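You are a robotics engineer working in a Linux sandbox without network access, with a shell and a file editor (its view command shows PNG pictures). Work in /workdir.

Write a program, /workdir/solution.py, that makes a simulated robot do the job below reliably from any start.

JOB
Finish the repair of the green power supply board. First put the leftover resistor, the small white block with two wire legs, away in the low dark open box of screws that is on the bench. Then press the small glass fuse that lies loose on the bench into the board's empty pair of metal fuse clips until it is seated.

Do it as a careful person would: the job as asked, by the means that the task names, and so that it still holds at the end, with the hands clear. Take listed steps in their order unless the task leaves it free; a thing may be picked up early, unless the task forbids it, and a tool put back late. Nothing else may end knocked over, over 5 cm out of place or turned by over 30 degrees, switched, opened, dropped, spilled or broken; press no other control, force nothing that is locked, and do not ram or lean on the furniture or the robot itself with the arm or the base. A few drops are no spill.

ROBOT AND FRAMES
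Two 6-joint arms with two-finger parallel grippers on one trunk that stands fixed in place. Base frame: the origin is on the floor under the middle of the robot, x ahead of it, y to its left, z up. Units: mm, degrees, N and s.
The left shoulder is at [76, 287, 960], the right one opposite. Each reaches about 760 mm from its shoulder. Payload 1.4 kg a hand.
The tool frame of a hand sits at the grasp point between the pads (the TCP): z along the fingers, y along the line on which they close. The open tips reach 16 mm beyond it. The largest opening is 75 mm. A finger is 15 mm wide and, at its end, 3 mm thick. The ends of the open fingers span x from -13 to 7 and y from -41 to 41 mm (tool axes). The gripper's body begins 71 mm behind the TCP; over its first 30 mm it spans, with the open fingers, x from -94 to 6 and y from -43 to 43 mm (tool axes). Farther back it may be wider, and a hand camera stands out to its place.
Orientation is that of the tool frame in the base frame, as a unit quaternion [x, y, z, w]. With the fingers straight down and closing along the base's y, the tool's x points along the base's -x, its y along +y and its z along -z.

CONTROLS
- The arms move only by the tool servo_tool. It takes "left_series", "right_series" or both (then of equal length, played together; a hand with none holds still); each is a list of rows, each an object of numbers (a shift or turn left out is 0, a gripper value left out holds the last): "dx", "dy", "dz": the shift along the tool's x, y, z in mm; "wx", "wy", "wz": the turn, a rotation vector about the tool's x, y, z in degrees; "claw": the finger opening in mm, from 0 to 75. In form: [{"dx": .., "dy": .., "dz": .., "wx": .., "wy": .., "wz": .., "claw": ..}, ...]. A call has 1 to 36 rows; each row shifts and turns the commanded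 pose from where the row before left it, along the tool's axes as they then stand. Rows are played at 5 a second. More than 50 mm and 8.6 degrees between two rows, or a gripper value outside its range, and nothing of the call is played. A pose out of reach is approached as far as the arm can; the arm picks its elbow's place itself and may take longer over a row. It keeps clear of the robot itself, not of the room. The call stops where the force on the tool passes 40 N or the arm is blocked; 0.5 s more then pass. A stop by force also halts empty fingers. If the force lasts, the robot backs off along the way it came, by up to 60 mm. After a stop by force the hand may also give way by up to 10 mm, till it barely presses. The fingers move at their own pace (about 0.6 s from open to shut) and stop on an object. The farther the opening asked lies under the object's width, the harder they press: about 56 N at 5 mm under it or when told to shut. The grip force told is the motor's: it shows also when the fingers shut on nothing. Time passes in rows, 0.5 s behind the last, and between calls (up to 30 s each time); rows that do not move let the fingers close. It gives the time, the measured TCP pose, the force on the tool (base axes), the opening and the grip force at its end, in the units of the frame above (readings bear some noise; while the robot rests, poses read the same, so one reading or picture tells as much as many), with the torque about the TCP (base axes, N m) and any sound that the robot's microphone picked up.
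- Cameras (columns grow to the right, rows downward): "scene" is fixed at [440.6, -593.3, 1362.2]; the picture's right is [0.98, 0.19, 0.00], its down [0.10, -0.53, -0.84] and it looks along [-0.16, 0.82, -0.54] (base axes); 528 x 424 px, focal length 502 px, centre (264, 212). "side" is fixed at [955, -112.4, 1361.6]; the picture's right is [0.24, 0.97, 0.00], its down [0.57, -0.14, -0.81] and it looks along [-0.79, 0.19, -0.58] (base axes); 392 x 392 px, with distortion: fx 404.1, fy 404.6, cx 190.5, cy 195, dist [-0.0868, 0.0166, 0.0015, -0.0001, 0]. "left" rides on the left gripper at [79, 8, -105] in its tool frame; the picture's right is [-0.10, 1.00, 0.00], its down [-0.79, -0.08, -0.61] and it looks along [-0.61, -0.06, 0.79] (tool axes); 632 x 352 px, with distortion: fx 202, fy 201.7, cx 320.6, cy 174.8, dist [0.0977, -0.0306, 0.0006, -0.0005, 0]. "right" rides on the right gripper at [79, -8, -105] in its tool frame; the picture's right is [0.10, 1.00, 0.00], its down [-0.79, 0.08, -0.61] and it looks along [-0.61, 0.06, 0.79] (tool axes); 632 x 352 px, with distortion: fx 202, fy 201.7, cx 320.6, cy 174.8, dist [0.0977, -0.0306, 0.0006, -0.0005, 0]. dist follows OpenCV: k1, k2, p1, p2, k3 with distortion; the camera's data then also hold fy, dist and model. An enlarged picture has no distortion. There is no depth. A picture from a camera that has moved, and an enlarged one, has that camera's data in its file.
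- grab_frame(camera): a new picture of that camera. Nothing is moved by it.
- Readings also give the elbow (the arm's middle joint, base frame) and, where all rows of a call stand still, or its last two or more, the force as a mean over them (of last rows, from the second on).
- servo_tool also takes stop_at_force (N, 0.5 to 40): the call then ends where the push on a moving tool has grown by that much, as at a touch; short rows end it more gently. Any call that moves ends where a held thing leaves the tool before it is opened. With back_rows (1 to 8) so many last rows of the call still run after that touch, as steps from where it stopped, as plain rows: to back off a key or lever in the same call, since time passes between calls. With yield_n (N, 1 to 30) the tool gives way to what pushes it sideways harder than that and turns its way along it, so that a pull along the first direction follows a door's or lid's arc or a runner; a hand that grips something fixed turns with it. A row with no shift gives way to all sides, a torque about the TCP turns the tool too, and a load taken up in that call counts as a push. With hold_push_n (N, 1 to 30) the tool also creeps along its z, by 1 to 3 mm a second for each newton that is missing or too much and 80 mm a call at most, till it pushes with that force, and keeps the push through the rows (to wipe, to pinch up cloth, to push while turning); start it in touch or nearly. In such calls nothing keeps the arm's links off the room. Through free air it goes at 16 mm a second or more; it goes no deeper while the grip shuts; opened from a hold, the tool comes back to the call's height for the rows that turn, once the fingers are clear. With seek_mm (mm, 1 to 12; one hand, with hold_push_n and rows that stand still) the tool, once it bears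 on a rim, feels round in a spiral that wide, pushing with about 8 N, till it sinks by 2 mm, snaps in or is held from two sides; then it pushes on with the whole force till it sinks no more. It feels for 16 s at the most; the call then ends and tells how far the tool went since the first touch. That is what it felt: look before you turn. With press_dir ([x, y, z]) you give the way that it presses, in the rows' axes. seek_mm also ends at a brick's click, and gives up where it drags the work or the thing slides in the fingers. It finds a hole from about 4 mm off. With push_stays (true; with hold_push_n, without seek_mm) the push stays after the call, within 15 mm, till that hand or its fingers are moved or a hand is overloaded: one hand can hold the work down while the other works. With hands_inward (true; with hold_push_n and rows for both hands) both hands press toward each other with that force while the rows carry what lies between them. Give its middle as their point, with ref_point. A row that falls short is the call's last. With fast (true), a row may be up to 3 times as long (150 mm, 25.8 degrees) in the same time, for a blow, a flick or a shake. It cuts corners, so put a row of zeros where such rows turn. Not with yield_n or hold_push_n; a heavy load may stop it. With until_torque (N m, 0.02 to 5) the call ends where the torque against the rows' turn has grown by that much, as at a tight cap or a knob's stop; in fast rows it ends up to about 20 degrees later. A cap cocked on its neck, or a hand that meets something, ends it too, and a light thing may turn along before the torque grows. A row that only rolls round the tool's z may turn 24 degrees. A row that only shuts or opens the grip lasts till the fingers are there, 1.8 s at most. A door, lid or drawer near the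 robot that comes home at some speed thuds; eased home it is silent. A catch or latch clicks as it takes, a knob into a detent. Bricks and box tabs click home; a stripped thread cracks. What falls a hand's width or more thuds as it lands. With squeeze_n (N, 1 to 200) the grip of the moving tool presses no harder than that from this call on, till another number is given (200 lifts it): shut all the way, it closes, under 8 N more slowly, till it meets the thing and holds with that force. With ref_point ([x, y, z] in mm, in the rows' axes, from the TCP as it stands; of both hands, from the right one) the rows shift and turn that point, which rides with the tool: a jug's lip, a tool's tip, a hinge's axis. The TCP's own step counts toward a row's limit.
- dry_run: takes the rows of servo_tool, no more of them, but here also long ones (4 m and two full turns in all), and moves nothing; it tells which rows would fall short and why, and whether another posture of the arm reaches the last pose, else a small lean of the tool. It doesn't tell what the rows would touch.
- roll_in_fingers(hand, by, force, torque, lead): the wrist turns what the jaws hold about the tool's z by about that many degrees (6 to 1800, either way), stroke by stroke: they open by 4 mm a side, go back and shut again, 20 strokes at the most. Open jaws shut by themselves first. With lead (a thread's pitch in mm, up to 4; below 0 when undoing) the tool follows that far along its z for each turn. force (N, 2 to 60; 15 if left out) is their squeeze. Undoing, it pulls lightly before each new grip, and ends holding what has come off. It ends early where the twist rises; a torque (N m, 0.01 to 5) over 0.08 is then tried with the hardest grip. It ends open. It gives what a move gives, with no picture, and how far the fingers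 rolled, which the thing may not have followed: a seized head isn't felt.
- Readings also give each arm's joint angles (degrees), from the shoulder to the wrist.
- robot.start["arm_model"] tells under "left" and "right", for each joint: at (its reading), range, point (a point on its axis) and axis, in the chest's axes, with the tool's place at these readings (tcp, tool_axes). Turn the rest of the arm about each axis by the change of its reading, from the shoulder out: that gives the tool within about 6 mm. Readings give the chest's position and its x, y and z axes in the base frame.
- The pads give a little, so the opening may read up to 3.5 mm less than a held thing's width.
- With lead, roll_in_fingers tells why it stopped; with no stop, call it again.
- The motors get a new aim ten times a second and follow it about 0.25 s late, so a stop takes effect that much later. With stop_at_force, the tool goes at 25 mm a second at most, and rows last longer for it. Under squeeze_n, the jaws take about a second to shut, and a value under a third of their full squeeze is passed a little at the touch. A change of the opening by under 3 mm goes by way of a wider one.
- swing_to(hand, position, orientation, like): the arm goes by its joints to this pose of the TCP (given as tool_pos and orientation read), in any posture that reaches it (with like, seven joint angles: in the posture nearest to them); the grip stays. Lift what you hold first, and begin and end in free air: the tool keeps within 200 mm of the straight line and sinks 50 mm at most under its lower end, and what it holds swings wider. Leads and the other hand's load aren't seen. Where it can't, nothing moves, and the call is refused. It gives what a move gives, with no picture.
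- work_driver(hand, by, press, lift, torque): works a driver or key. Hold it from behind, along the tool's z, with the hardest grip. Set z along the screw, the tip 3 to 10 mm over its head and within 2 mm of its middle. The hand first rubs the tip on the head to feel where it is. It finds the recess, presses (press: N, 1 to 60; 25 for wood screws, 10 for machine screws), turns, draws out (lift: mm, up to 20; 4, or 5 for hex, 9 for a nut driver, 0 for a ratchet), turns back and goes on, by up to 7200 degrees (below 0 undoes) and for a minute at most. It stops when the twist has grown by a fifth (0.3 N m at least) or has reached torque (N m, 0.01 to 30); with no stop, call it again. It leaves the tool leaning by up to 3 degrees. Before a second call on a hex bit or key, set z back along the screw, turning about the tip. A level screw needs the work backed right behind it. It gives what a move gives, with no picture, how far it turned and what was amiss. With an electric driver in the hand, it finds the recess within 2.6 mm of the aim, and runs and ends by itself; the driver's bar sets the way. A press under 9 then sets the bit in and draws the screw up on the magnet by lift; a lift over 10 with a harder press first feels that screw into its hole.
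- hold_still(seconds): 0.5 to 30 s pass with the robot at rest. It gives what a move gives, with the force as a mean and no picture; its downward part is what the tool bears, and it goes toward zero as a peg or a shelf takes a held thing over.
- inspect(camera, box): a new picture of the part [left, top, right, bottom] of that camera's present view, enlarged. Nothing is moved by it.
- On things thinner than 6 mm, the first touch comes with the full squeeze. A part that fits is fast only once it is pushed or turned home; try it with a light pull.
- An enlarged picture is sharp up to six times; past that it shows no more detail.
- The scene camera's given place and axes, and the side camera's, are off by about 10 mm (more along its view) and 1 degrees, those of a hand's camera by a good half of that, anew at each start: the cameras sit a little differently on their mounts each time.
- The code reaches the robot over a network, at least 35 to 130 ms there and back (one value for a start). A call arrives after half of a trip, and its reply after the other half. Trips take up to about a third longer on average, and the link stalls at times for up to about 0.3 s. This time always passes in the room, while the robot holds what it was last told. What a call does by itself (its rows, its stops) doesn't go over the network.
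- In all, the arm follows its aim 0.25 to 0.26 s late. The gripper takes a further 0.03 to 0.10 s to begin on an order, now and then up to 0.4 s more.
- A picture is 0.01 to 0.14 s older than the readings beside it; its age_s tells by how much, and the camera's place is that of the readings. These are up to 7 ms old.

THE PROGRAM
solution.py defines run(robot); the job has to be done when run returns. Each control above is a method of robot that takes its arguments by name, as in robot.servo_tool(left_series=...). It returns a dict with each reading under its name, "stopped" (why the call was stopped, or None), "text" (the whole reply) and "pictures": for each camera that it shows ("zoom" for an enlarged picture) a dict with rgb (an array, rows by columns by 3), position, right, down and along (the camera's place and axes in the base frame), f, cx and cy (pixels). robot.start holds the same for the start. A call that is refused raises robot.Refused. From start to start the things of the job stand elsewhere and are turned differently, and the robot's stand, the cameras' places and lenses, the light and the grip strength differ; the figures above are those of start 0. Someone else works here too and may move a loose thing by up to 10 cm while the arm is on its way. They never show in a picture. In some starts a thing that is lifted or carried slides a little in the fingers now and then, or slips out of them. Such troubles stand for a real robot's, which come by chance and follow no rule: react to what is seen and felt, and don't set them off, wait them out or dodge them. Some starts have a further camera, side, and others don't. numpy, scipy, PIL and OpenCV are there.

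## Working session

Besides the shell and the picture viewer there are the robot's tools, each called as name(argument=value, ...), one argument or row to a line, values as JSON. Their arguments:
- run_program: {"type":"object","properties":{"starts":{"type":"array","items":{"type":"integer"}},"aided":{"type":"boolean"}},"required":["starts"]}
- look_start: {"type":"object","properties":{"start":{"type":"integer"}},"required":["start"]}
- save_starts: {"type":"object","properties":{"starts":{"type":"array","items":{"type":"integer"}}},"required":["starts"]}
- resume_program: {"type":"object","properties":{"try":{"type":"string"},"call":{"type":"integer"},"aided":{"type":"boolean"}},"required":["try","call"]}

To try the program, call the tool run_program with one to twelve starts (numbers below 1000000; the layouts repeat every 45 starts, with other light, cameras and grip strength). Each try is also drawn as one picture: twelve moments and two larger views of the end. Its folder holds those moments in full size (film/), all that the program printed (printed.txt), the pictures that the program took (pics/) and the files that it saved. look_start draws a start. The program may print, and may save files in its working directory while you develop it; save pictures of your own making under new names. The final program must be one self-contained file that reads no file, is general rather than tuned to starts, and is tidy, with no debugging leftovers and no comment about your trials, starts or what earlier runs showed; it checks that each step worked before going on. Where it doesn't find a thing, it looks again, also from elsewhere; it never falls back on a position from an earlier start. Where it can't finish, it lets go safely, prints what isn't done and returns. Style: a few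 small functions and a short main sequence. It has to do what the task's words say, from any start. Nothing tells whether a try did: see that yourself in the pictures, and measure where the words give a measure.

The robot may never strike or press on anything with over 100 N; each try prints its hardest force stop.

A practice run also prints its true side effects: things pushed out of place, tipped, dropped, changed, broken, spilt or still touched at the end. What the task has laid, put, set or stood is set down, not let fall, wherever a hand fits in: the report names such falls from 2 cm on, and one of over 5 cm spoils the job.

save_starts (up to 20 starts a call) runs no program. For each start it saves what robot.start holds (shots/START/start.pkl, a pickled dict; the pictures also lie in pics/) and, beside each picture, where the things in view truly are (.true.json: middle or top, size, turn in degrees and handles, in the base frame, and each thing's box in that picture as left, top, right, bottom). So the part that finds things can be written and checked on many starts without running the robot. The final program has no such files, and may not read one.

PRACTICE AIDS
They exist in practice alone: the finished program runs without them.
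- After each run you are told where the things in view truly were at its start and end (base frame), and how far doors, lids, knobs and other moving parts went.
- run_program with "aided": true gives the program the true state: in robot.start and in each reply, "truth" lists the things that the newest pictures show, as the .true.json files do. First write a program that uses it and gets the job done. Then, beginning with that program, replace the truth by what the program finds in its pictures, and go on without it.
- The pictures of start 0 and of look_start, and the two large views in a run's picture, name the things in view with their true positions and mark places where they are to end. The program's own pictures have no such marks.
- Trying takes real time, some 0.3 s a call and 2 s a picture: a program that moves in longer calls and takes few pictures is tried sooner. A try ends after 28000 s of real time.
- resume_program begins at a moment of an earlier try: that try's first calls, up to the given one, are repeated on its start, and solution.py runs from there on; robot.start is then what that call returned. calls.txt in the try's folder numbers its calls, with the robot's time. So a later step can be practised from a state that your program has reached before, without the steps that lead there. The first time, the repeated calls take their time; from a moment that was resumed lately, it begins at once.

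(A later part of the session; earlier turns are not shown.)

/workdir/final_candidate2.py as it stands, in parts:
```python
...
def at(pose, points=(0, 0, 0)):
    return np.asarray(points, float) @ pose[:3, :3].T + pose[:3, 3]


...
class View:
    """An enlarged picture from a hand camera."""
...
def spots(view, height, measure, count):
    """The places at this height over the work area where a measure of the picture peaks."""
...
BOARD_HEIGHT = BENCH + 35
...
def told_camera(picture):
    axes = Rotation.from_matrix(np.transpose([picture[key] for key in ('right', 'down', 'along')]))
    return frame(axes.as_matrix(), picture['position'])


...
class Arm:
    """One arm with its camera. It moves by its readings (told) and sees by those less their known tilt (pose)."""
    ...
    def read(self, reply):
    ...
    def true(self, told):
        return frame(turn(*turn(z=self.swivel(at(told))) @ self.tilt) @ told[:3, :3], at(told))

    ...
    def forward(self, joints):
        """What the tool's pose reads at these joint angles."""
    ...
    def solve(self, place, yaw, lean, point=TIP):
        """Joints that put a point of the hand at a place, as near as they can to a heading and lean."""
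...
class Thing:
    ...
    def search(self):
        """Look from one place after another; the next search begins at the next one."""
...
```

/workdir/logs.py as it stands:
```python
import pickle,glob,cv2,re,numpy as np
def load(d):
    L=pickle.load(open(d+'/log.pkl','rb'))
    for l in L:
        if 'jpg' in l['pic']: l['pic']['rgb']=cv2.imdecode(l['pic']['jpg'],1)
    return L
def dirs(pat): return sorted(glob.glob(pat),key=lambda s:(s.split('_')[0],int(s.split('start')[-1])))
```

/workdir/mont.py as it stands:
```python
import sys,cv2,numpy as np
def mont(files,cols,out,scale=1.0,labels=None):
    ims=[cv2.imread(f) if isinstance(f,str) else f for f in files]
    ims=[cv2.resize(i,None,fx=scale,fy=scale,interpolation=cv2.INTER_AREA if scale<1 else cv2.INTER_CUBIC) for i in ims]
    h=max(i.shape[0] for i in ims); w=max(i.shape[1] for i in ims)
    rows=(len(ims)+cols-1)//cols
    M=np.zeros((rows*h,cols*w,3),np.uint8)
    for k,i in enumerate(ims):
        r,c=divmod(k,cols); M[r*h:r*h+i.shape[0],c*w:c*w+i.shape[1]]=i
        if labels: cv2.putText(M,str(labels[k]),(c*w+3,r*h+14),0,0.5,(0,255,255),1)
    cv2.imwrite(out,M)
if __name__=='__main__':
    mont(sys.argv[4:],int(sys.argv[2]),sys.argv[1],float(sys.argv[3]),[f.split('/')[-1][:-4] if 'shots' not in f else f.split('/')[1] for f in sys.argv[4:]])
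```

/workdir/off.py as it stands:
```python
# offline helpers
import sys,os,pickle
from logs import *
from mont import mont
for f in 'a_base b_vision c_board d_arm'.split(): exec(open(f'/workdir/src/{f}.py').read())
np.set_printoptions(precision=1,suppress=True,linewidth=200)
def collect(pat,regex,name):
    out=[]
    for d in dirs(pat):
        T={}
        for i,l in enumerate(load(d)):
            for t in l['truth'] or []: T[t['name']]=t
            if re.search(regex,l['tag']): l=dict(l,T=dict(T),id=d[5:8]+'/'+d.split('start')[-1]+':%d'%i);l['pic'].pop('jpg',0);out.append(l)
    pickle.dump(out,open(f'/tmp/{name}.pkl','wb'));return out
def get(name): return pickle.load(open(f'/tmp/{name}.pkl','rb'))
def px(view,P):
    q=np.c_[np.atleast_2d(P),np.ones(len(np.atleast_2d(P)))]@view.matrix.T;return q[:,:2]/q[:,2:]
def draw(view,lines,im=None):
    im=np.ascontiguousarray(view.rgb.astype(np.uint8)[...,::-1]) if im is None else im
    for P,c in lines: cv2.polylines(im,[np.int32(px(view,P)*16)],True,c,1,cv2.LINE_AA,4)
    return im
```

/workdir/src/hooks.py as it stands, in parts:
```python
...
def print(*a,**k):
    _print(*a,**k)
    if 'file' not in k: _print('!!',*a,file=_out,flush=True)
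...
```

run_program(
  starts=[221,222,226,227,232,240,246,251,256,258,263,269],
)

```text
start 221: the program ran to its end; ended at 177 s after 247 calls; force stops 0; side effects: none; picture: runs/063_start221/film.png
truly, at the start (base frame, mm): power resistor middle [455.0, 107.0, 784.0], turned 72.0 degrees; box of wood screws middle [605.0, 192.0, 806.0], turned -159.0 degrees; power supply board middle [536.0, -91.0, 813.0], turned 118.0 degrees; fan rotor middle [531.0, -94.0, 797.0], turned to -0.0 degrees (shut 0.0, open 360.0); board wire middle [536.0, 15.0, 792.0]; board wire middle [545.0, 15.0, 792.0]
truly, at the end (base frame, mm): power resistor middle [611.0, 193.0, 787.0], turned -158.0 degrees; box of wood screws middle [605.0, 192.0, 806.0], turned -159.0 degrees; power supply board middle [536.0, -91.0, 813.0], turned 118.0 degrees
truly, parts that move: fan rotor turns from 0 (shut) to 360 (open) degrees: -0 at the start, -0 to -0 on the way, -0 at the end; left bench drawer slides from 0 (shut) to 300 (open) mm: 0 at the start, 0 to 0 on the way, 0 at the end; air heat knob turns from 0 (shut) to 270 (open) degrees: 0 at the start, 0 to 0 on the way, 0 at the end; air flow knob turns from 0 (shut) to 270 (open) degrees: 135 at the start, 135 to 135 on the way, 135 at the end; iron heat knob turns from 0 (shut) to 270 (open) degrees: 0 at the start, 0 to 0 on the way, 0 at the end; air switch turns from -12 (shut) to 12 (open) degrees: -12 at the start, -12 to -12 on the way, -12 at the end; iron switch turns from -12 (shut) to 12 (open) degrees: -12 at the start, -12 to -12 on the way, -12 at the end; right bench drawer slides from 0 (shut) to 300 (open) mm: 0 at the start, 0 to 0 on the way, 0 at the end
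Done.

start 222: the program ran to its end; ended at 173 s after 233 calls; force stops 0; side effects: none; picture: runs/063_start222/film.png
truly, at the start (base frame, mm): power resistor middle [421.0, 242.0, 784.0], turned -88.0 degrees; box of wood screws middle [604.0, 207.0, 806.0], turned 18.0 degrees; power supply board middle [469.0, -16.0, 813.0], turned 121.0 degrees; board wire middle [462.0, 91.0, 792.0]; board wire middle [471.0, 91.0, 792.0]; fan rotor middle [464.0, -19.0, 797.0], turned to -0.0 degrees (shut 0.0, open 360.0)
truly, at the end (base frame, mm): power resistor middle [607.0, 206.0, 787.0], turned 19.0 degrees; box of wood screws middle [604.0, 207.0, 806.0], turned 18.0 degrees; power supply board middle [469.0, -16.0, 813.0], turned 121.0 degrees; board wire middle [462.0, 91.0, 792.0]; board wire middle [471.0, 91.0, 792.0]
truly, parts that move: fan rotor turns from 0 (shut) to 360 (open) degrees: -0 at the start, -0 to -0 on the way, -0 at the end; left bench drawer slides from 0 (shut) to 300 (open) mm: 0 at the start, 0 to 0 on the way, 0 at the end; air heat knob turns from 0 (shut) to 270 (open) degrees: 0 at the start, 0 to 0 on the way, 0 at the end; air flow knob turns from 0 (shut) to 270 (open) degrees: 135 at the start, 135 to 135 on the way, 135 at the end; iron switch turns from -12 (shut) to 12 (open) degrees: -12 at the start, -12 to -12 on the way, -12 at the end; iron heat knob turns from 0 (shut) to 270 (open) degrees: 0 at the start, 0 to 0 on the way, 0 at the end; air switch turns from -12 (shut) to 12 (open) degrees: -12 at the start, -12 to -12 on the way, -12 at the end; right bench drawer slides from 0 (shut) to 300 (open) mm: 0 at the start, 0 to 0 on the way, 0 at the end
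Done.

start 226: the program ran to its end; ended at 333 s after 428 calls; force stops 0; side effects: none; picture: runs/063_start226/film.png
truly, at the start (base frame, mm): power resistor middle [424.0, 61.0, 784.0], turned 142.0 degrees; box of wood screws middle [579.0, 188.0, 806.0], turned -82.0 degrees; power supply board middle [587.0, -22.0, 813.0], turned 55.0 degrees; glass fuse middle [490.0, -180.0, 783.0], turned -90.0 degrees; fan rotor middle [582.0, -18.0, 797.0], turned to -0.0 degrees (shut 0.0, open 360.0)
truly, at the end (base frame, mm): power resistor middle [579.0, 190.0, 787.0], turned 100.0 degrees; box of wood screws middle [579.0, 188.0, 806.0], turned -82.0 degrees; power supply board middle [587.0, -22.0, 813.0], turned 55.0 degrees
truly, parts that move: fan rotor turns from 0 (shut) to 360 (open) degrees: -0 at the start, -0 to 0.1 on the way, 0.1 at the end; left bench drawer slides from 0 (shut) to 300 (open) mm: 0 at the start, 0 to 0 on the way, 0 at the end; air heat knob turns from 0 (shut) to 270 (open) degrees: 0 at the start, 0 to 0 on the way, 0 at the end; air flow knob turns from 0 (shut) to 270 (open) degrees: 135 at the start, 135 to 135 on the way, 135 at the end; air switch turns from -12 (shut) to 12 (open) degrees: -12 at the start, -12 to -12 on the way, -12 at the end; iron switch turns from -12 (shut) to 12 (open) degrees: -12 at the start, -12 to -12 on the way, -12 at the end; right bench drawer slides from 0 (shut) to 300 (open) mm: 0 at the start, 0 to 0 on the way, 0 at the end; iron heat knob turns from 0 (shut) to 270 (open) degrees: 0 at the start, 0 to 0 on the way, 0 at the end
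The clips did not snap; taking the fuse out again.
Done.

start 227: the program ran to its end; ended at 172 s after 241 calls; force stops 0; side effects: none; picture: runs/063_start227/film.png
truly, at the start (base frame, mm): power resistor middle [306.0, 55.0, 784.0], turned 178.0 degrees; box of wood screws middle [408.0, 285.0, 806.0], turned 94.0 degrees; power supply board middle [485.0, 24.0, 813.0], turned 32.0 degrees; glass fuse middle [390.0, -130.0, 783.0], turned -90.0 degrees; fan rotor middle [482.0, 29.0, 797.0], turned to -0.0 degrees (shut 0.0, open 360.0); board wire middle [590.0, 34.0, 790.0]; board wire middle [593.0, 25.0, 790.0]
truly, at the end (base frame, mm): power resistor middle [405.0, 290.0, 787.0], turned 95.0 degrees; box of wood screws middle [408.0, 285.0, 806.0], turned 94.0 degrees; power supply board middle [485.0, 24.0, 813.0], turned 32.0 degrees; left bench drawer middle [481.0, 385.0, 666.0], slid to 0.0 (shut 0.0, open 300.0); right bench drawer middle [481.0, -325.0, 666.0], slid to 0.0 (shut 0.0, open 300.0)
truly, parts that move: fan rotor turns from 0 (shut) to 360 (open) degrees: -0 at the start, -0 to -0 on the way, -0 at the end; right bench drawer slides from 0 (shut) to 300 (open) mm: 0 at the start, 0 to 0 on the way, 0 at the end; left bench drawer slides from 0 (shut) to 300 (open) mm: 0 at the start, 0 to 0 on the way, 0 at the end; air heat knob turns from 0 (shut) to 270 (open) degrees: 0 at the start, 0 to 0 on the way, 0 at the end; air switch turns from -12 (shut) to 12 (open) degrees: -12 at the start, -12 to -12 on the way, -12 at the end; air flow knob turns from 0 (shut) to 270 (open) degrees: 135 at the start, 135 to 135 on the way, 135 at the end; alcohol spray bottle trigger turns from 0 (shut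) to 20 (open) degrees: -0 at the start, -0 to -0 on the way, -0 at the end; iron switch turns from -12 (shut) to 12 (open) degrees: -12 at the start, -12 to -12 on the way, -12 at the end
Done.

start 232: the program ran to its end; ended at 173 s after 235 calls; force stops 0; side effects: none; picture: runs/063_start232/film.png
truly, at the start (base frame, mm): power resistor middle [325.0, 159.0, 784.0], turned -170.0 degrees; box of wood screws middle [365.0, 267.0, 806.0], turned 169.0 degrees; power supply board middle [475.0, -9.0, 813.0], turned 112.0 degrees; fan rotor middle [469.0, -11.0, 797.0], turned to -0.0 degrees (shut 0.0, open 360.0); board wire middle [485.0, 97.0, 792.0]; board wire middle [494.0, 96.0, 792.0]; left bench drawer middle [481.0, 335.0, 666.0], slid to 0.0 (shut 0.0, open 300.0)
truly, at the end (base frame, mm): power resistor middle [360.0, 267.0, 787.0], turned 169.0 degrees; box of wood screws middle [365.0, 267.0, 806.0], turned 169.0 degrees; power supply board middle [475.0, -9.0, 813.0], turned 112.0 degrees; right bench drawer middle [481.0, -375.0, 666.0], slid to 0.0 (shut 0.0, open 300.0); left bench drawer middle [481.0, 335.0, 666.0], slid to 0.0 (shut 0.0, open 300.0); board wire middle [485.0, 97.0, 792.0]; board wire middle [494.0, 96.0, 792.0]
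truly, parts that move: fan rotor turns from 0 (shut) to 360 (open) degrees: -0 at the start, -0 to -0 on the way, 0 at the end; left bench drawer slides from 0 (shut) to 300 (open) mm: 0 at the start, 0 to 0 on the way, 0 at the end; right bench drawer slides from 0 (shut) to 300 (open) mm: 0 at the start, 0 to 0 on the way, 0 at the end; range dial turns from 0 (shut) to 324 (open) degrees: 252 at the start, 252 to 252 on the way, 252 at the end; air heat knob turns from 0 (shut) to 270 (open) degrees: 0 at the start, 0 to 0 on the way, 0 at the end; air flow knob turns from 0 (shut) to 270 (open) degrees: 135 at the start, 135 to 135 on the way, 135 at the end; air switch turns from -12 (shut) to 12 (open) degrees: -12 at the start, -12 to -12 on the way, -12 at the end; iron switch turns from -12 (shut) to 12 (open) degrees: -12 at the start, -12 to -12 on the way, -12 at the end
Done.

start 240: the program ran to its end; ended at 185 s after 270 calls; force stops 0; side effects: none; picture: runs/063_start240/film.png
truly, at the start (base frame, mm): power resistor middle [475.0, 218.0, 784.0], turned 107.0 degrees; box of wood screws middle [585.0, 343.0, 806.0], turned 110.0 degrees; power supply board middle [477.0, 25.0, 813.0], turned -10.0 degrees; glass fuse middle [490.0, -130.0, 783.0], turned -90.0 degrees; right bench drawer middle [581.0, -325.0, 666.0], slid to 0.0 (shut 0.0, open 300.0); board wire middle [556.0, -47.0, 792.0]; board wire middle [561.0, -40.0, 792.0]; fan rotor middle [478.0, 31.0, 797.0], turned to -0.0 degrees (shut 0.0, open 360.0); mobile phone middle [790.0, -425.0, 784.0], turned -165.0 degrees; iron cord middle [802.0, -161.0, 788.0]
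truly, at the end (base frame, mm): power resistor middle [589.0, 340.0, 787.0], turned 111.0 degrees; box of wood screws middle [585.0, 343.0, 806.0], turned 110.0 degrees; power supply board middle [477.0, 25.0, 813.0], turned -10.0 degrees
truly, parts that move: right bench drawer slides from 0 (shut) to 300 (open) mm: 0 at the start, 0 to 0 on the way, 0 at the end; fan rotor turns from 0 (shut) to 360 (open) degrees: -0 at the start, -0 to -0 on the way, 0 at the end; left bench drawer slides from 0 (shut) to 300 (open) mm: 0 at the start, 0 to 0 on the way, 0 at the end; air heat knob turns from 0 (shut) to 270 (open) degrees: 0 at the start, 0 to 0 on the way, 0 at the end; air flow knob turns from 0 (shut) to 270 (open) degrees: 135 at the start, 135 to 135 on the way, 135 at the end; air switch turns from -12 (shut) to 12 (open) degrees: -12 at the start, -12 to -12 on the way, -12 at the end; iron heat knob turns from 0 (shut) to 270 (open) degrees: 0 at the start, 0 to 0 on the way, 0 at the end; iron switch turns from -12 (shut) to 12 (open) degrees: -12 at the start, -12 to -12 on the way, -12 at the end
Done.

start 246: the program ran to its end; ended at 179 s after 232 calls; force stops 0; side effects: none; picture: runs/063_start246/film.png
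truly, at the start (base frame, mm): power resistor middle [329.0, 281.0, 784.0], turned 78.0 degrees; box of wood screws middle [542.0, 257.0, 806.0], turned -34.0 degrees; power supply board middle [451.0, -18.0, 813.0], turned 70.0 degrees; fan rotor middle [445.0, -16.0, 797.0], turned to 0.0 degrees (shut 0.0, open 360.0); board wire middle [530.0, 54.0, 792.0]; board wire middle [536.0, 47.0, 792.0]; left bench drawer middle [481.0, 335.0, 666.0], slid to 0.0 (shut 0.0, open 300.0)
truly, at the end (base frame, mm): power resistor middle [545.0, 255.0, 787.0], turned -35.0 degrees; box of wood screws middle [542.0, 257.0, 806.0], turned -34.0 degrees; power supply board middle [451.0, -18.0, 813.0], turned 70.0 degrees; right bench drawer middle [481.0, -375.0, 666.0], slid to 0.0 (shut 0.0, open 300.0); left bench drawer middle [481.0, 335.0, 666.0], slid to 0.0 (shut 0.0, open 300.0)
truly, parts that move: fan rotor turns from 0 (shut) to 360 (open) degrees: 0 at the start, 0 to 0 on the way, 0 at the end; left bench drawer slides from 0 (shut) to 300 (open) mm: 0 at the start, 0 to 0 on the way, 0 at the end; right bench drawer slides from 0 (shut) to 300 (open) mm: 0 at the start, 0 to 0 on the way, 0 at the end; range dial turns from 0 (shut) to 324 (open) degrees: 252 at the start, 252 to 252 on the way, 252 at the end; air heat knob turns from 0 (shut) to 270 (open) degrees: 0 at the start, 0 to 0 on the way, 0 at the end; air flow knob turns from 0 (shut) to 270 (open) degrees: 135 at the start, 135 to 135 on the way, 135 at the end; air switch turns from -12 (shut) to 12 (open) degrees: -12 at the start, -12 to -12 on the way, -12 at the end; iron heat knob turns from 0 (shut) to 270 (open) degrees: 0 at the start, 0 to 0 on the way, 0 at the end
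Done.

start 251: the program ran to its end; ended at 180 s after 233 calls; force stops 0; side effects: none; picture: runs/063_start251/film.png
truly, at the start (base frame, mm): power resistor middle [413.0, 180.0, 784.0], turned -169.0 degrees; box of wood screws middle [593.0, 167.0, 806.0], turned -26.0 degrees; power supply board middle [442.0, -64.0, 813.0], turned 19.0 degrees; fan rotor middle [440.0, -58.0, 797.0], turned to -0.0 degrees (shut 0.0, open 360.0); glass fuse middle [440.0, -180.0, 783.0], turned -90.0 degrees; board wire middle [546.0, -88.0, 792.0]; board wire middle [547.0, -78.0, 792.0]
truly, at the end (base frame, mm): power resistor middle [595.0, 165.0, 787.0], turned 153.0 degrees; box of wood screws middle [593.0, 167.0, 806.0], turned -26.0 degrees; power supply board middle [442.0, -64.0, 813.0], turned 19.0 degrees; glass fuse middle [470.0, -100.0, 819.0], turned -161.0 degrees; fan rotor middle [440.0, -58.0, 797.0], turned to 0.0 degrees (shut 0.0, open 360.0); right bench drawer middle [531.0, -375.0, 666.0], slid to 0.0 (shut 0.0, open 300.0); left bench drawer middle [531.0, 335.0, 666.0], slid to 0.0 (shut 0.0, open 300.0)
truly, parts that move: fan rotor turns from 0 (shut) to 360 (open) degrees: -0 at the start, -0 to -0 on the way, 0 at the end; right bench drawer slides from 0 (shut) to 300 (open) mm: 0 at the start, 0 to 0 on the way, 0 at the end; left bench drawer slides from 0 (shut) to 300 (open) mm: 0 at the start, 0 to 0 on the way, 0 at the end; air heat knob turns from 0 (shut) to 270 (open) degrees: 0 at the start, 0 to 0 on the way, 0 at the end; air flow knob turns from 0 (shut) to 270 (open) degrees: 135 at the start, 135 to 135 on the way, 135 at the end; iron heat knob turns from 0 (shut) to 270 (open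) degrees: 0 at the start, 0 to 0 on the way, 0 at the end; air switch turns from -12 (shut) to 12 (open) degrees: -12 at the start, -12 to -12 on the way, -12 at the end; alcohol spray bottle trigger turns from 0 (shut) to 20 (open) degrees: -0 at the start, -0 to -0 on the way, -0 at the end
Done.

start 256: the program ran to its end; ended at 179 s after 241 calls; force stops 0; side effects: none; picture: runs/063_start256/film.png
truly, at the start (base frame, mm): power resistor middle [376.0, -40.0, 784.0], turned 87.0 degrees; box of wood screws middle [576.0, 75.0, 806.0], turned 39.0 degrees; power supply board middle [488.0, -107.0, 814.0], turned -73.0 degrees; glass fuse middle [440.0, -230.0, 783.0], turned -90.0 degrees; fan rotor middle [494.0, -106.0, 797.0], turned to -0.0 degrees (shut 0.0, open 360.0); board wire middle [519.0, -173.0, 792.0]; board wire middle [520.0, -174.0, 791.0]
truly, at the end (base frame, mm): power resistor middle [586.0, 75.0, 787.0], turned -136.0 degrees; box of wood screws middle [575.0, 76.0, 806.0], turned 39.0 degrees; power supply board middle [488.0, -107.0, 814.0], turned -73.0 degrees; glass fuse middle [450.0, -134.0, 820.0], turned -73.0 degrees; board wire middle [519.0, -173.0, 791.0]; board wire middle [520.0, -174.0, 790.0]; fan rotor middle [494.0, -106.0, 797.0], turned to 0.0 degrees (shut 0.0, open 360.0); right bench drawer middle [531.0, -425.0, 666.0], slid to 0.0 (shut 0.0, open 300.0)
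truly, parts that move: fan rotor turns from 0 (shut) to 360 (open) degrees: -0 at the start, -0 to -0 on the way, 0 at the end; right bench drawer slides from 0 (shut) to 300 (open) mm: 0 at the start, 0 to 0 on the way, 0 at the end; left bench drawer slides from 0 (shut) to 300 (open) mm: 0 at the start, 0 to 0 on the way, 0 at the end; range dial turns from 0 (shut) to 324 (open) degrees: 252 at the start, 252 to 252 on the way, 252 at the end; air heat knob turns from 0 (shut) to 270 (open) degrees: 0 at the start, 0 to 0 on the way, 0 at the end; air flow knob turns from 0 (shut) to 270 (open) degrees: 135 at the start, 135 to 135 on the way, 135 at the end; iron heat knob turns from 0 (shut) to 270 (open) degrees: 0 at the start, 0 to 0 on the way, 0 at the end; air switch turns from -12 (shut) to 12 (open) degrees: -12 at the start, -12 to -12 on the way, -12 at the end
Done.

start 258: the program ran to its end; ended at 173 s after 241 calls; force stops 0; side effects: none; picture: runs/063_start258/film.png
truly, at the start (base frame, mm): power resistor middle [359.0, 227.0, 784.0], turned -10.0 degrees; box of wood screws middle [516.0, 226.0, 806.0], turned -22.0 degrees; power supply board middle [497.0, -57.0, 813.0], turned 64.0 degrees; glass fuse middle [390.0, -180.0, 783.0], turned -90.0 degrees; fan rotor middle [492.0, -54.0, 797.0], turned to -0.0 degrees (shut 0.0, open 360.0); board wire middle [581.0, 8.0, 790.0]; board wire middle [587.0, 1.0, 790.0]
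truly, at the end (base frame, mm): power resistor middle [519.0, 223.0, 787.0], turned -22.0 degrees; box of wood screws middle [516.0, 226.0, 806.0], turned -22.0 degrees; power supply board middle [497.0, -57.0, 813.0], turned 64.0 degrees; right bench drawer middle [481.0, -375.0, 666.0], slid to 0.0 (shut 0.0, open 300.0); left bench drawer middle [481.0, 335.0, 666.0], slid to 0.0 (shut 0.0, open 300.0)
truly, parts that move: fan rotor turns from 0 (shut) to 360 (open) degrees: -0 at the start, -0 to -0 on the way, -0 at the end; right bench drawer slides from 0 (shut) to 300 (open) mm: 0 at the start, 0 to 0 on the way, 0 at the end; left bench drawer slides from 0 (shut) to 300 (open) mm: 0 at the start, 0 to 0 on the way, 0 at the end; range dial turns from 0 (shut) to 324 (open) degrees: 252 at the start, 252 to 252 on the way, 252 at the end; air heat knob turns from 0 (shut) to 270 (open) degrees: 0 at the start, 0 to 0 on the way, 0 at the end; air flow knob turns from 0 (shut) to 270 (open) degrees: 135 at the start, 135 to 135 on the way, 135 at the end; iron switch turns from -12 (shut) to 12 (open) degrees: -12 at the start, -12 to -12 on the way, -12 at the end; iron heat knob turns from 0 (shut) to 270 (open) degrees: 0 at the start, 0 to 0 on the way, 0 at the end
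Done.

start 263: the program ran to its end; ended at 192 s after 247 calls; force stops 0; side effects: none; picture: runs/063_start263/film.png
truly, at the start (base frame, mm): power resistor middle [351.0, 81.0, 784.0], turned -71.0 degrees; box of wood screws middle [536.0, 167.0, 806.0], turned -174.0 degrees; power supply board middle [505.0, -7.0, 813.0], turned -7.0 degrees; glass fuse middle [440.0, -130.0, 783.0], turned -90.0 degrees; fan rotor middle [506.0, -1.0, 797.0], turned to -0.0 degrees (shut 0.0, open 360.0); board wire middle [588.0, -75.0, 792.0]; board wire middle [593.0, -67.0, 792.0]
truly, at the end (base frame, mm): power resistor middle [532.0, 167.0, 787.0], turned 5.0 degrees; box of wood screws middle [536.0, 167.0, 806.0], turned -174.0 degrees; power supply board middle [505.0, -7.0, 813.0], turned -7.0 degrees; left bench drawer middle [531.0, 385.0, 666.0], slid to 0.0 (shut 0.0, open 300.0); right bench drawer middle [531.0, -325.0, 666.0], slid to 0.0 (shut 0.0, open 300.0)
truly, parts that move: fan rotor turns from 0 (shut) to 360 (open) degrees: -0 at the start, -0 to -0 on the way, -0 at the end; left bench drawer slides from 0 (shut) to 300 (open) mm: 0 at the start, 0 to 0 on the way, 0 at the end; air heat knob turns from 0 (shut) to 270 (open) degrees: 0 at the start, 0 to 0 on the way, 0 at the end; air flow knob turns from 0 (shut) to 270 (open) degrees: 135 at the start, 135 to 135 on the way, 135 at the end; iron switch turns from -12 (shut) to 12 (open) degrees: -12 at the start, -12 to -12 on the way, -12 at the end; iron heat knob turns from 0 (shut) to 270 (open) degrees: 0 at the start, 0 to 0 on the way, 0 at the end; air switch turns from -12 (shut) to 12 (open) degrees: -12 at the start, -12 to -12 on the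 way, -12 at the end; right bench drawer slides from 0 (shut) to 300 (open) mm: 0 at the start, 0 to 0 on the way, 0 at the end
Done.

start 269: the program ran to its end; ended at 405 s after 589 calls; force stops 0; side effects: resistor on the floor; screw box was pushed out of place; psu wire2 was pushed out of place; screw box was dropped, not set down; picture: runs/063_start269/film.png
truly, at the start (base frame, mm): power resistor middle [436.0, 206.0, 784.0], turned 150.0 degrees; box of wood screws middle [423.0, 99.0, 806.0], turned 111.0 degrees; power supply board middle [471.0, -113.0, 813.0], turned -73.0 degrees; board wire middle [442.0, -217.0, 792.0]; board wire middle [451.0, -218.0, 792.0]; fan rotor middle [477.0, -112.0, 797.0], turned to -0.0 degrees (shut 0.0, open 360.0); glass fuse middle [490.0, -230.0, 783.0], turned -90.0 degrees
truly, at the end (base frame, mm): power resistor middle [289.0, 471.0, 5.0], turned -100.0 degrees; box of wood screws middle [452.0, 311.0, 26.0], turned 92.0 degrees; power supply board middle [473.0, 8.0, 813.0], turned -70.0 degrees; board wire middle [445.0, -87.0, 791.0]; board wire middle [468.0, -98.0, 790.0]
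truly, parts that move: fan rotor turns from 0 (shut) to 360 (open) degrees: -0 at the start, -1.9 to -0 on the way, -1.9 at the end; left bench drawer slides from 0 (shut) to 300 (open) mm: 0 at the start, 0 to 0 on the way, 0 at the end; right bench drawer slides from 0 (shut) to 300 (open) mm: 0 at the start, 0 to 0 on the way, 0 at the end; air flow knob turns from 0 (shut) to 270 (open) degrees: 135 at the start, 135 to 135 on the way, 135 at the end; iron heat knob turns from 0 (shut) to 270 (open) degrees: 0 at the start, 0 to 0 on the way, 0 at the end; air heat knob turns from 0 (shut) to 270 (open) degrees: 0 at the start, 0 to 0 on the way, 0 at the end
Trying again, as the fingers do not get round the fuse.
Trying again, as the fuse is not where it was.
Trying again, as the board is not where it was.
Done.
```

View /workdir/runs/063_start269/film.png

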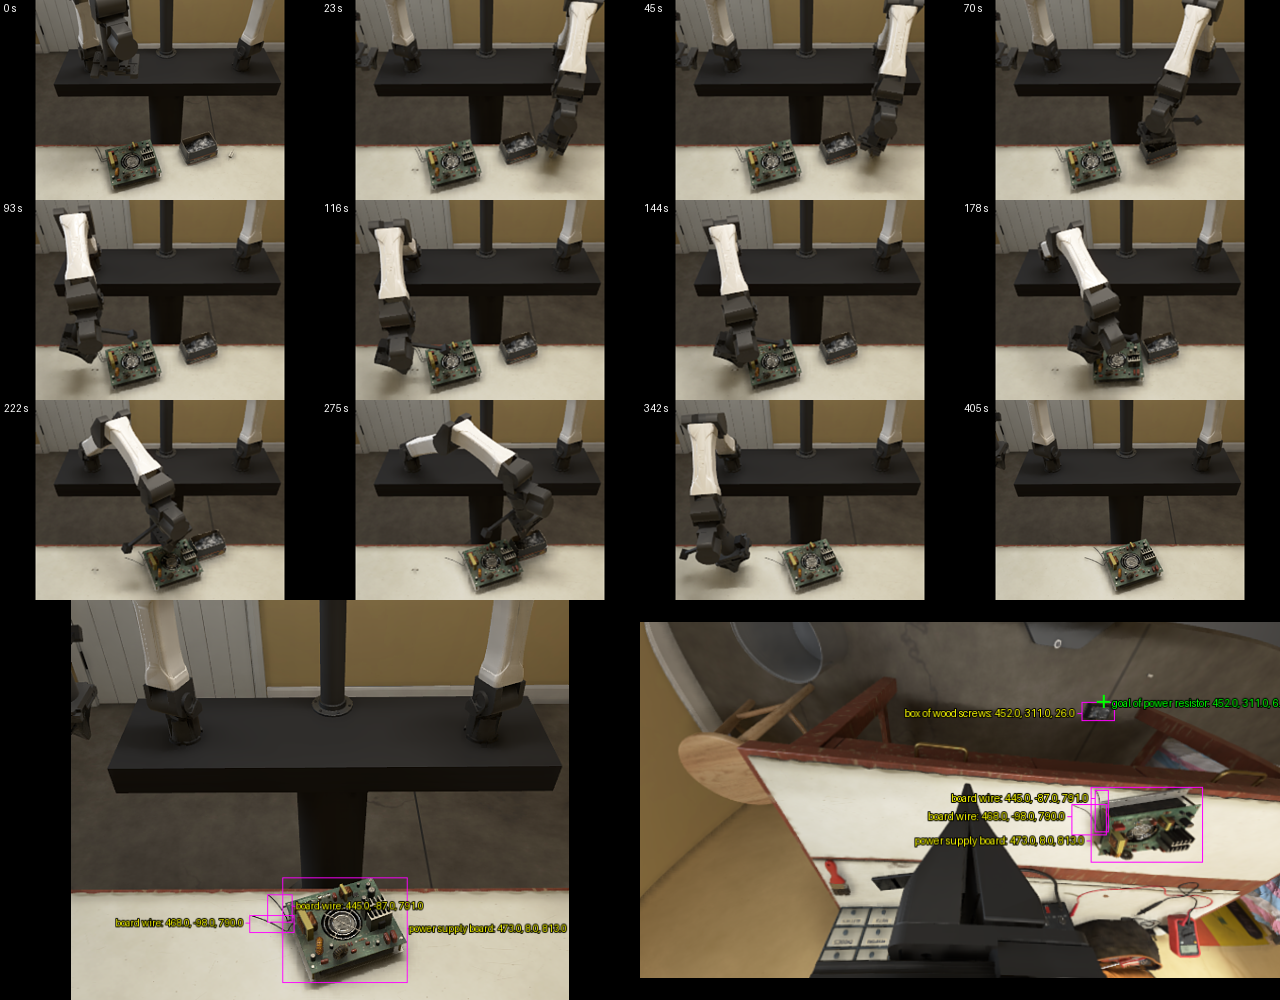

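```bash
cd /workdir; ls runs/063_start269/film; head -c 1500 runs/063_start269/calls.txt; wc runs/063_start269/calls.txt
```

```text
00_0s.png
01_23s.png
02_45s.png
03_70s.png
04_93s.png
05_116s.png
06_144s.png
07_178s.png
08_222s.png
09_275s.png
10_342s.png
11_405s.png
1 2.4 s servo_tool
2 4.3 s servo_tool
3 4.4 s inspect
4 4.5 s inspect
5 6.7 s servo_tool
6 6.7 s inspect
7 7.0 s inspect
8 7.6 s inspect
9 9.5 s servo_tool
10 9.6 s inspect
11 9.8 s inspect
12 9.9 s inspect
13 10.1 s inspect
14 10.2 s inspect
15 10.4 s inspect
16 10.6 s inspect
17 12.3 s servo_tool
18 12.4 s inspect
19 13.5 s servo_tool
20 13.6 s inspect
21 13.7 s inspect
22 14.6 s servo_tool
23 14.7 s inspect
24 15.6 s servo_tool
25 15.7 s inspect
26 16.6 s servo_tool
27 16.7 s inspect
28 17.5 s servo_tool
29 17.6 s inspect
30 18.5 s servo_tool
31 18.6 s inspect
32 19.5 s servo_tool
33 19.6 s inspect
34 20.4 s servo_tool
35 20.5 s inspect
36 21.4 s servo_tool
37 21.5 s inspect
38 22.4 s servo_tool
39 22.4 s inspect
40 23.3 s servo_tool
41 23.4 s inspect
42 26.1 s servo_tool
43 26.9 s servo_tool
44 27.0 s inspect
45 28.7 s servo_tool
46 29.5 s servo_tool
47 30.3 s servo_tool
48 31.7 s servo_tool
49 31.8 s inspect
50 32.7 s servo_tool
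51 32.8 s inspect
52 33.6 s servo_tool
53 33.7 s inspect
54 34.6 s servo_tool
55 34.7 s inspect
56 35.6 s servo_tool
57 35.6 s inspect
58 36.5 s servo_tool
59 36.6 s inspect
60 37.5 s servo_tool
61 37.6 s inspect
62 38.5 s servo_tool
63 38.6 s inspect
64 39.5 s servo_tool
65 39.5 s inspect
66 42.2 s servo_tool
67 43.0 s servo_tool
68 43.1 s inspect
69 45.4 s servo_tool
70 46.8 s servo_tool
71 47.6 s servo_tool
72 48.5 s servo_tool
73 49.4 s servo_tool
74 50.4 s servo_tool
75 51.4 s servo_tool
76 53.0 s servo_tool
77 53.1 s inspect
78 54.2 s servo  589  2356 12513 runs/063_start269/calls.txt
```

```bash
cd /workdir; python - <<'E'
import glob,json,numpy as np,cv2,re
d='runs/063_start269'
calls={int(l.split()[0]):float(l.split()[1]) for l in open(d+'/calls.txt') if l[0].isdigit()}
fs=sorted(glob.glob(d+'/pics/*_zoom.json'))
print(json.load(open(fs[60])))
for f in fs:
    n=int(re.search(r'(\d+)_zoom',f)[1]);j=json.load(open(f))
    if 78<calls.get(n,0)<180: print(n,calls.get(n),np.round(j['position']).astype(int).tolist(),end=' | ')
E
```

```text
{'position': [428.2, -120.7, 1002.4], 'right': [0.914, 0.4052, 0.0207], 'down': [0.1876, -0.4674, 0.8638], 'along': [0.3597, -0.7857, -0.5034], 'f': 828.2, 'cx': 289.5, 'cy': 649.0, 'age_s': 0.091}
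107 78.9 [393, 211, 930] | 109 81.1 [392, 212, 928] | 111 84.5 [393, 210, 925] | 123 91.4 [334, -437, 1008] | 124 92.7 [334, -437, 1008] | 126 92.9 [298, -73, 1088] | 127 93.8 [298, -73, 1087] | 130 94.8 [295, -178, 1084] | 131 95.7 [295, -178, 1084] | 132 95.8 [295, -178, 1084] | 133 96.6 [295, -178, 1084] | 134 96.7 [295, -178, 1084] | 135 97.6 [295, -178, 1084] | 136 97.7 [295, -178, 1084] | 138 98.6 [428, -121, 1002] | 141 100.5 [476, -116, 924] | 142 100.5 [476, -116, 924] | 144 101.5 [475, -117, 913] | 146 105.0 [478, -124, 904] | 148 106.7 [476, -128, 896] | 150 108.3 [478, -136, 891] | 152 110.5 [477, -137, 886] | 155 111.6 [479, -143, 883] | 157 112.5 [479, -143, 881] | 159 113.5 [480, -147, 877] | 161 114.4 [485, -148, 872] | 165 116.3 [488, -148, 866] | 172 122.5 [488, -149, 887] | 174 124.7 [491, -146, 890] | 176 125.7 [492, -144, 889] | 178 126.6 [492, -142, 887] | 180 127.6 [490, -142, 883] | 182 128.5 [490, -142, 879] | 184 129.5 [487, -138, 874] | 187 130.7 [481, -132, 868] | 190 132.6 [482, -131, 866] | 196 137.3 [483, -131, 887] | 198 139.0 [484, -120, 889] | 200 141.2 [480, -112, 885] | 202 142.2 [472, -105, 876] | 204 143.1 [468, -100, 873] | 207 144.2 [470, -101, 872] | 209 145.1 [474, -108, 872] | 211 146.1 [476, -108, 872] | 213 147.0 [475, -106, 870] | 215 147.9 [474, -104, 867] | 219 152.3 [476, -103, 865] | 224 156.3 [477, -102, 885] | 226 157.2 [475, -96, 886] | 228 158.2 [469, -90, 880] | 231 159.4 [468, -87, 878] | 233 160.4 [465, -78, 877] | 235 161.3 [462, -72, 876] | 237 162.3 [460, -66, 876] | 239 163.2 [461, -59, 876] | 242 166.8 [461, -59, 874] | 248 171.6 [464, -53, 898] | 250 172.6 [460, -42, 898] | 252 173.5 [456, -30, 898] | 254 174.4 [456, -30, 897] | 256 175.4 [456, -30, 896] | 258 176.3 [457, -33, 890] | 261 177.4 [459, -36, 887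] | 263 178.3 [462, -40, 879] | 
```

```bash
cd /workdir; cat > pv.py <<'E'
import sys,cv2,numpy as np,glob
d=sys.argv[1];I=[int(x) for x in sys.argv[2].split(',')];cols=int(sys.argv[3]);sc=float(sys.argv[4]);ims=[]
for n in I:
    im=cv2.imread(d+'/pics/%03d_zoom.png'%n);im=cv2.resize(im,(632,352));cv2.putText(im,str(n),(5,28),0,.9,(0,255,255),2);ims.append(cv2.resize(im,None,fx=sc,fy=sc,interpolation=cv2.INTER_AREA))
while len(ims)%cols: ims.append(ims[0]*0)
cv2.imwrite('v/a.png',np.vstack([np.hstack(ims[k:k+cols]) for k in range(0,len(ims),cols)]))
E
python pv.py runs/063_start269 130,131,138,141,146,150,155,159,161,165,174,180,187,190,198,202 4 0.6
```

```text
(no output)
```

View /workdir/v/a.png

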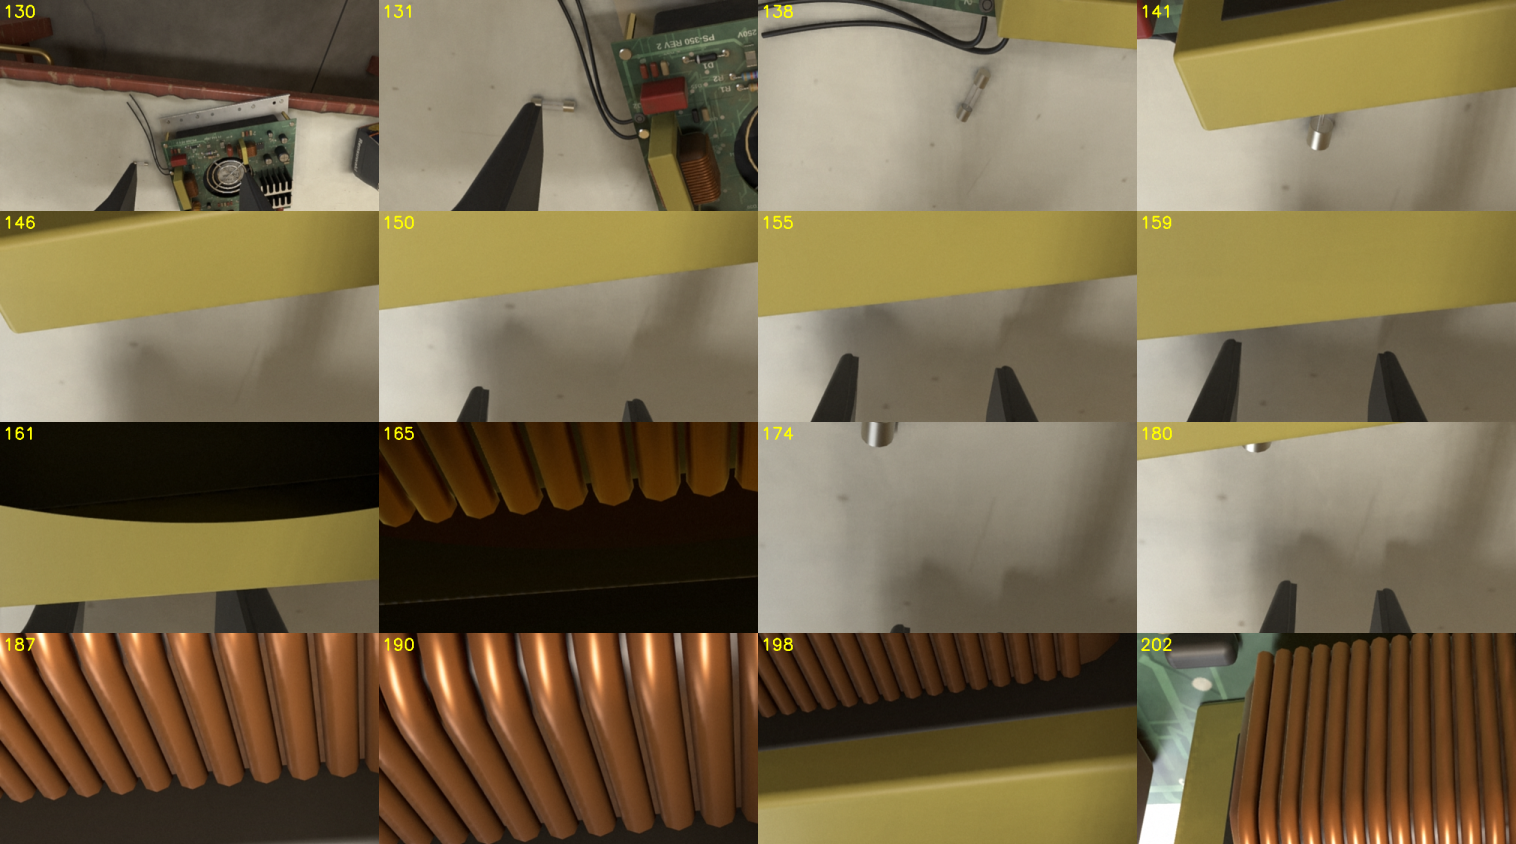

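```bash
cd /workdir; cat moved.py | head -20; python moved.py 'runs/05[5-8]_*' 2>&1 | cut -c1-200 | head -30; ls shots | wc -l; cat > hd.py <<'E'
exec(open('off.py').read())
import glob,json
class R: pass
for s in range(45):
    fs=glob.glob(f'shots/{s}/**/*scene*.true.json',recursive=True)
    if not fs: continue
    r=R();r.start=pickle.load(open(f'shots/{s}/start.pkl','rb'));T={}
    for f in glob.glob(f'shots/{s}/**/*.true.json',recursive=True):
        J=json.load(open(f));J=J if isinstance(J,list) else J.get('things') or list(J.values())[0]
        for t in J: T[t['name']]=t
    b=np.array(T['power supply board']['centre']);o='%d'%s
    if s==0: print(r.start['arm_model']['left']['range'],T['power supply board'])
    sc=r.start['pictures']['scene'];g=spots(View(sc,told_camera(sc)),BOARD_HEIGHT,green_patch,1)
    o+=' green%s'%((g[0]-b)[:2].round() if g else None)
    for n,side,lean in(('power resistor','left',15),('glass fuse','right',23)):
        if n not in T: continue
        A=Arm(r,side);p=np.array(T[n]['centre'],float);c=[]
        for y in(T[n]['yaw'],T[n]['yaw']+180):
            j,e=A.solve(p,y,lean);cam=at(A.forward(j)@A.mount);c.append((e+abs(j[5])/30,norm((cam-b)[:2])))
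        c.sort();o+=' | %s best %.1f d%.0f other %.1f d%.0f'%(n[-4:],*c[0],*c[1])
    print(o)
E
python hd.py
```

```text
import glob,re,sys,numpy as np
from logs import *
from numpy.linalg import inv,norm
for pat in sys.argv[1:]:
  for d in dirs(pat):
    L=load(d);last={};out=[];H={}
    for i,l in enumerate(L):
        for t in l['truth']:
            n=t['name'].split()[-1];c=np.array(t['centre'])
            held=l['held'] is not None and n==('resistor' if l['cam']=='left' else 'fuse')
            if held:
                H.setdefault(n,[]).append((inv(l['pose'])@np.r_[c,1])[:3]);last.pop(n,0)
                continue
            if n in last and norm(c-last[n])>4 and not(n in('resistor','fuse') and (c[2]>786 or last[n][2]>786)): out.append('%s %s moved %.0f'%(l['tag'][-22:],n,norm(c-last[n])))
            last[n]=c
    print(d[5:],out,{n:np.round(np.abs(np.diff(h,axis=0)).max(0),1).tolist() for n,h in H.items() if len(h)>1})
055_start0 ['ck_up.approach.track_r fuse moved 8', 'ck_up.approach.track_r fuse moved 12'] {'resistor': [0.7, 0.8, 0.8], 'fuse': [2.6, 1.6, 1.3]}
055_start27 [] {'resistor': [0.7, 0.8, 1.3], 'fuse': [0.8, 1.3, 0.4]}
055_start29 [] {'resistor': [2.3, 1.2, 3.2], 'fuse': [1.1, 0.8, 0.9]}
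055_start30 [] {'resistor': [0.7, 1.3, 1.1], 'fuse': [1.3, 1.3, 1.1]}
055_start31 [] {'resistor': [2.9, 0.9, 1.4], 'fuse': [0.8, 1.1, 0.9]}
055_start32 [] {'resistor': [1.4, 0.9, 0.8], 'fuse': [1.3, 1.2, 0.8]}
055_start33 [] {'resistor': [0.8, 1.5, 1.0], 'fuse': [1.5, 2.1, 1.0]}
055_start35 [] {'resistor': [1.1, 1.4, 0.7], 'fuse': [0.8, 1.1, 0.8]}
055_start36 [] {'resistor': [1.1, 2.1, 1.6], 'fuse': [1.0, 0.7, 0.6]}
055_start37 [] {'resistor': [0.7, 1.1, 1.0], 'fuse': [1.2, 0.9, 1.1]}
055_start38 [] {'resistor': [0.9, 0.6, 0.7], 'fuse': [1.3, 1.9, 0.6]}
055_start39 [] {'resistor': [1.3, 0.8, 0.9], 'fuse': [0.9, 1.4, 1.0]}
056_start45 [] {'resistor': [0.7, 1.3, 1.3], 'fuse': [1.1, 1.3, 0.6]}
056_start46 [] {'resistor': [15.0, 24.8, 21.5], 'fuse': [1.3, 1.5, 1.4]}
056_start47 [] {'resistor': [1.3, 1.0, 0.8], 'fuse': [1.0, 1.6, 1.1]}
056_start48 [] {'resistor': [2.7, 1.4, 1.5], 'fuse': [1.2, 0.8, 1.1]}
056_start49 [] {'resistor': [0.8, 1.5, 1.0], 'fuse': [1.1, 1.2, 0.9]}
056_start57 [] {'resistor': [1.5, 1.3, 1.1], 'fuse': [3.1, 1.0, 1.0]}
056_start61 [] {'resistor': [0.7, 0.9, 0.8], 'fuse': [0.7, 1.6, 0.9]}
056_start68 [] {'resistor': [0.6, 0.9, 0.6], 'fuse': [1.1, 1.0, 1.3]}
056_start70 [] {'resistor': [1.4, 1.0, 0.6], 'fuse': [2.0, 0.9, 1.0]}
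056_start75 [] {'resistor': [0.7, 1.1, 0.7], 'fuse': [0.9, 1.3, 1.1]}
056_start79 [] {'resistor': [0.8, 0.8, 0.8], 'fuse': [1.0, 1.1, 1.4]}
056_start83 [] {'resistor': [0.5, 1.1, 0.7], 'fuse': [0.8, 1.4, 1.0]}
057_start90 [] {'resistor': [0.9, 1.2, 0.6], 'fuse': [0.7, 1.6, 0.9]}
057_start91 [] {'resistor': [10.0, 18.2, 15.4], 'fuse': [1.3, 2.0, 0.9]}
057_start96 [] {'resistor': [1.5, 1.0, 1.0], 'fuse': [1.7, 1.9, 1.1]}
057_start97 [] {'resistor': [1.2, 1.3, 0.6], 'fuse': [0.9, 0.7, 1.6]}
057_start102 [] {'resistor': [1.2, 1.2, 1.0], 'fuse': [1.0, 1.3, 1.6]}
057_start103 [] {'resistor': [3.1, 0.7, 1.5], 'fuse': [2.1, 0.9, 1.0]}
40
[[-148.0, 173.0], [-88.0, 118.0], [0.0, 0.0], [2.0, 175.0], [-88.0, 88.0], [2.0, 178.0], [-118.0, 118.0]] {'name': 'power supply board', 'centre': [459.0, -29.0, 813.0], 'size': [152.0, 146.0, 67.0], 'yaw': 40.0, 'tilt': 0, 'foot_top_z': [780.0, 847.0], 'box': [209, 149, 309, 230]}
0 green[ 59. -16.] | stor best 1.6 d302 other 10.7 d161 | fuse best 2.5 d265 other 3.7 d46
1 green[62.  6.] | stor best 0.2 d281 other 29.7 d159 | fuse best 2.5 d287 other 3.7 d113
2 green[48. 15.] | stor best 1.4 d283 other 13.9 d142 | fuse best 2.1 d281 other 6.8 d117
3 green[-11.  47.] | stor best 1.2 d254 other 17.0 d233 | fuse best 2.2 d257 other 5.7 d44
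4 green[-15.  49.] | stor best 0.3 d315 other 23.6 d121 | fuse best 2.7 d279 other 3.6 d96
5 green[ 22. -50.] | stor best 2.8 d209 other 3.2 d381
6 green[56. 28.] | stor best 0.2 d337 other 22.4 d195
7 green[ 63. -30.] | stor best 1.2 d296 other 14.8 d164
8 green[56. 17.] | stor best 2.9 d212 other 3.1 d362
9 green[54. 27.] | stor best 2.9 d249 other 3.1 d47
10 green[ 61. -13.] | stor best 1.0 d168 other 21.4 d95 | fuse best 2.2 d247 other 5.7 d43
11 green[19. 31.] | stor best 1.8 d308 other 7.9 d149 | fuse best 2.4 d300 other 4.4 d77
12 green[-27. -33.] | stor best 2.5 d256 other 3.5 d211
13 green[-42.  50.] | stor best 2.0 d351 other 6.6 d176 | fuse best 2.5 d232 other 3.7 d25
14 green[ 25. -37.] | stor best 2.8 d221 other 3.2 d416 | fuse best 2.5 d240 other 3.7 d20
15 green[-50.  -4.] | stor best 2.0 d293 other 5.9 d112 | fuse best 2.3 d270 other 4.8 d49
16 green[85. 35.] | stor best 1.9 d291 other 5.8 d248
17 green[-51.  28.] | stor best 2.9 d276 other 3.0 d152 | fuse best 2.2 d245 other 5.7 d78
18 green[42. 52.] | stor best 1.8 d193 other 9.1 d130 | fuse best 2.5 d223 other 3.7 d23
19 green[-11.  71.] | stor best 1.7 d289 other 9.3 d244 | fuse best 2.5 d254 other 3.7 d96
20 green[31. 59.] | stor best 2.0 d197 other 5.6 d147
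21 green[-53. -25.] | stor best 2.7 d252 other 3.3 d407 | fuse best 2.4 d281 other 4.4 d87
22 green[10. 56.] | stor best 1.1 d315 other 17.9 d166
23 green[ 44. -21.] | stor best 0.8 d327 other 20.2 d157
24 green[33. 57.] | stor best 2.8 d334 other 3.2 d155
25 green[30. 25.] | stor best 0.3 d253 other 31.4 d98
26 green[-51.  42.] | stor best 1.0 d266 other 19.8 d184 | fuse best 2.5 d230 other 3.7 d9
27 green[-17.  51.] | stor best 2.9 d229 other 3.1 d153 | fuse best 2.4 d243 other 4.4 d28
28 green[ 28. -51.] | stor best 1.4 d282 other 16.1 d118 | fuse best 2.8 d302 other 3.4 d119
29 green[ 16. -51.] | stor best 0.5 d352 other 22.2 d173 | fuse best 2.5 d245 other 3.7 d66
30 green[-50.   9.] | stor best 2.0 d244 other 5.9 d334 | fuse best 2.5 d241 other 3.7 d31
31 green[-43.  57.] | stor best 1.5 d194 other 14.7 d76
32 green[31. 43.] | stor best 2.4 d282 other 3.6 d307 | fuse best 2.7 d329 other 3.6 d127
33 green[ 13. -52.] | stor best 0.1 d389 other 23.6 d188 | fuse best 2.4 d257 other 4.4 d115
34 green[ 33. -12.] | stor best 1.3 d273 other 16.3 d131
35 green[-61.   5.] | stor best 1.6 d392 other 10.4 d246 | fuse best 2.5 d262 other 3.7 d79
36 green[59. 48.] | stor best 0.4 d221 other 30.3 d60 | fuse best 2.8 d292 other 3.4 d68
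37 green[ 72. -12.] | stor best 1.4 d336 other 13.1 d207 | fuse best 2.5 d268 other 3.7 d50
38 green[-31.  59.] | stor best 1.1 d259 other 18.2 d77 | fuse best 2.2 d244 other 5.7 d75
39 green[ 29. -35.] | stor best 1.9 d234 other 7.1 d329 | fuse best 2.5 d238 other 3.7 d9
```

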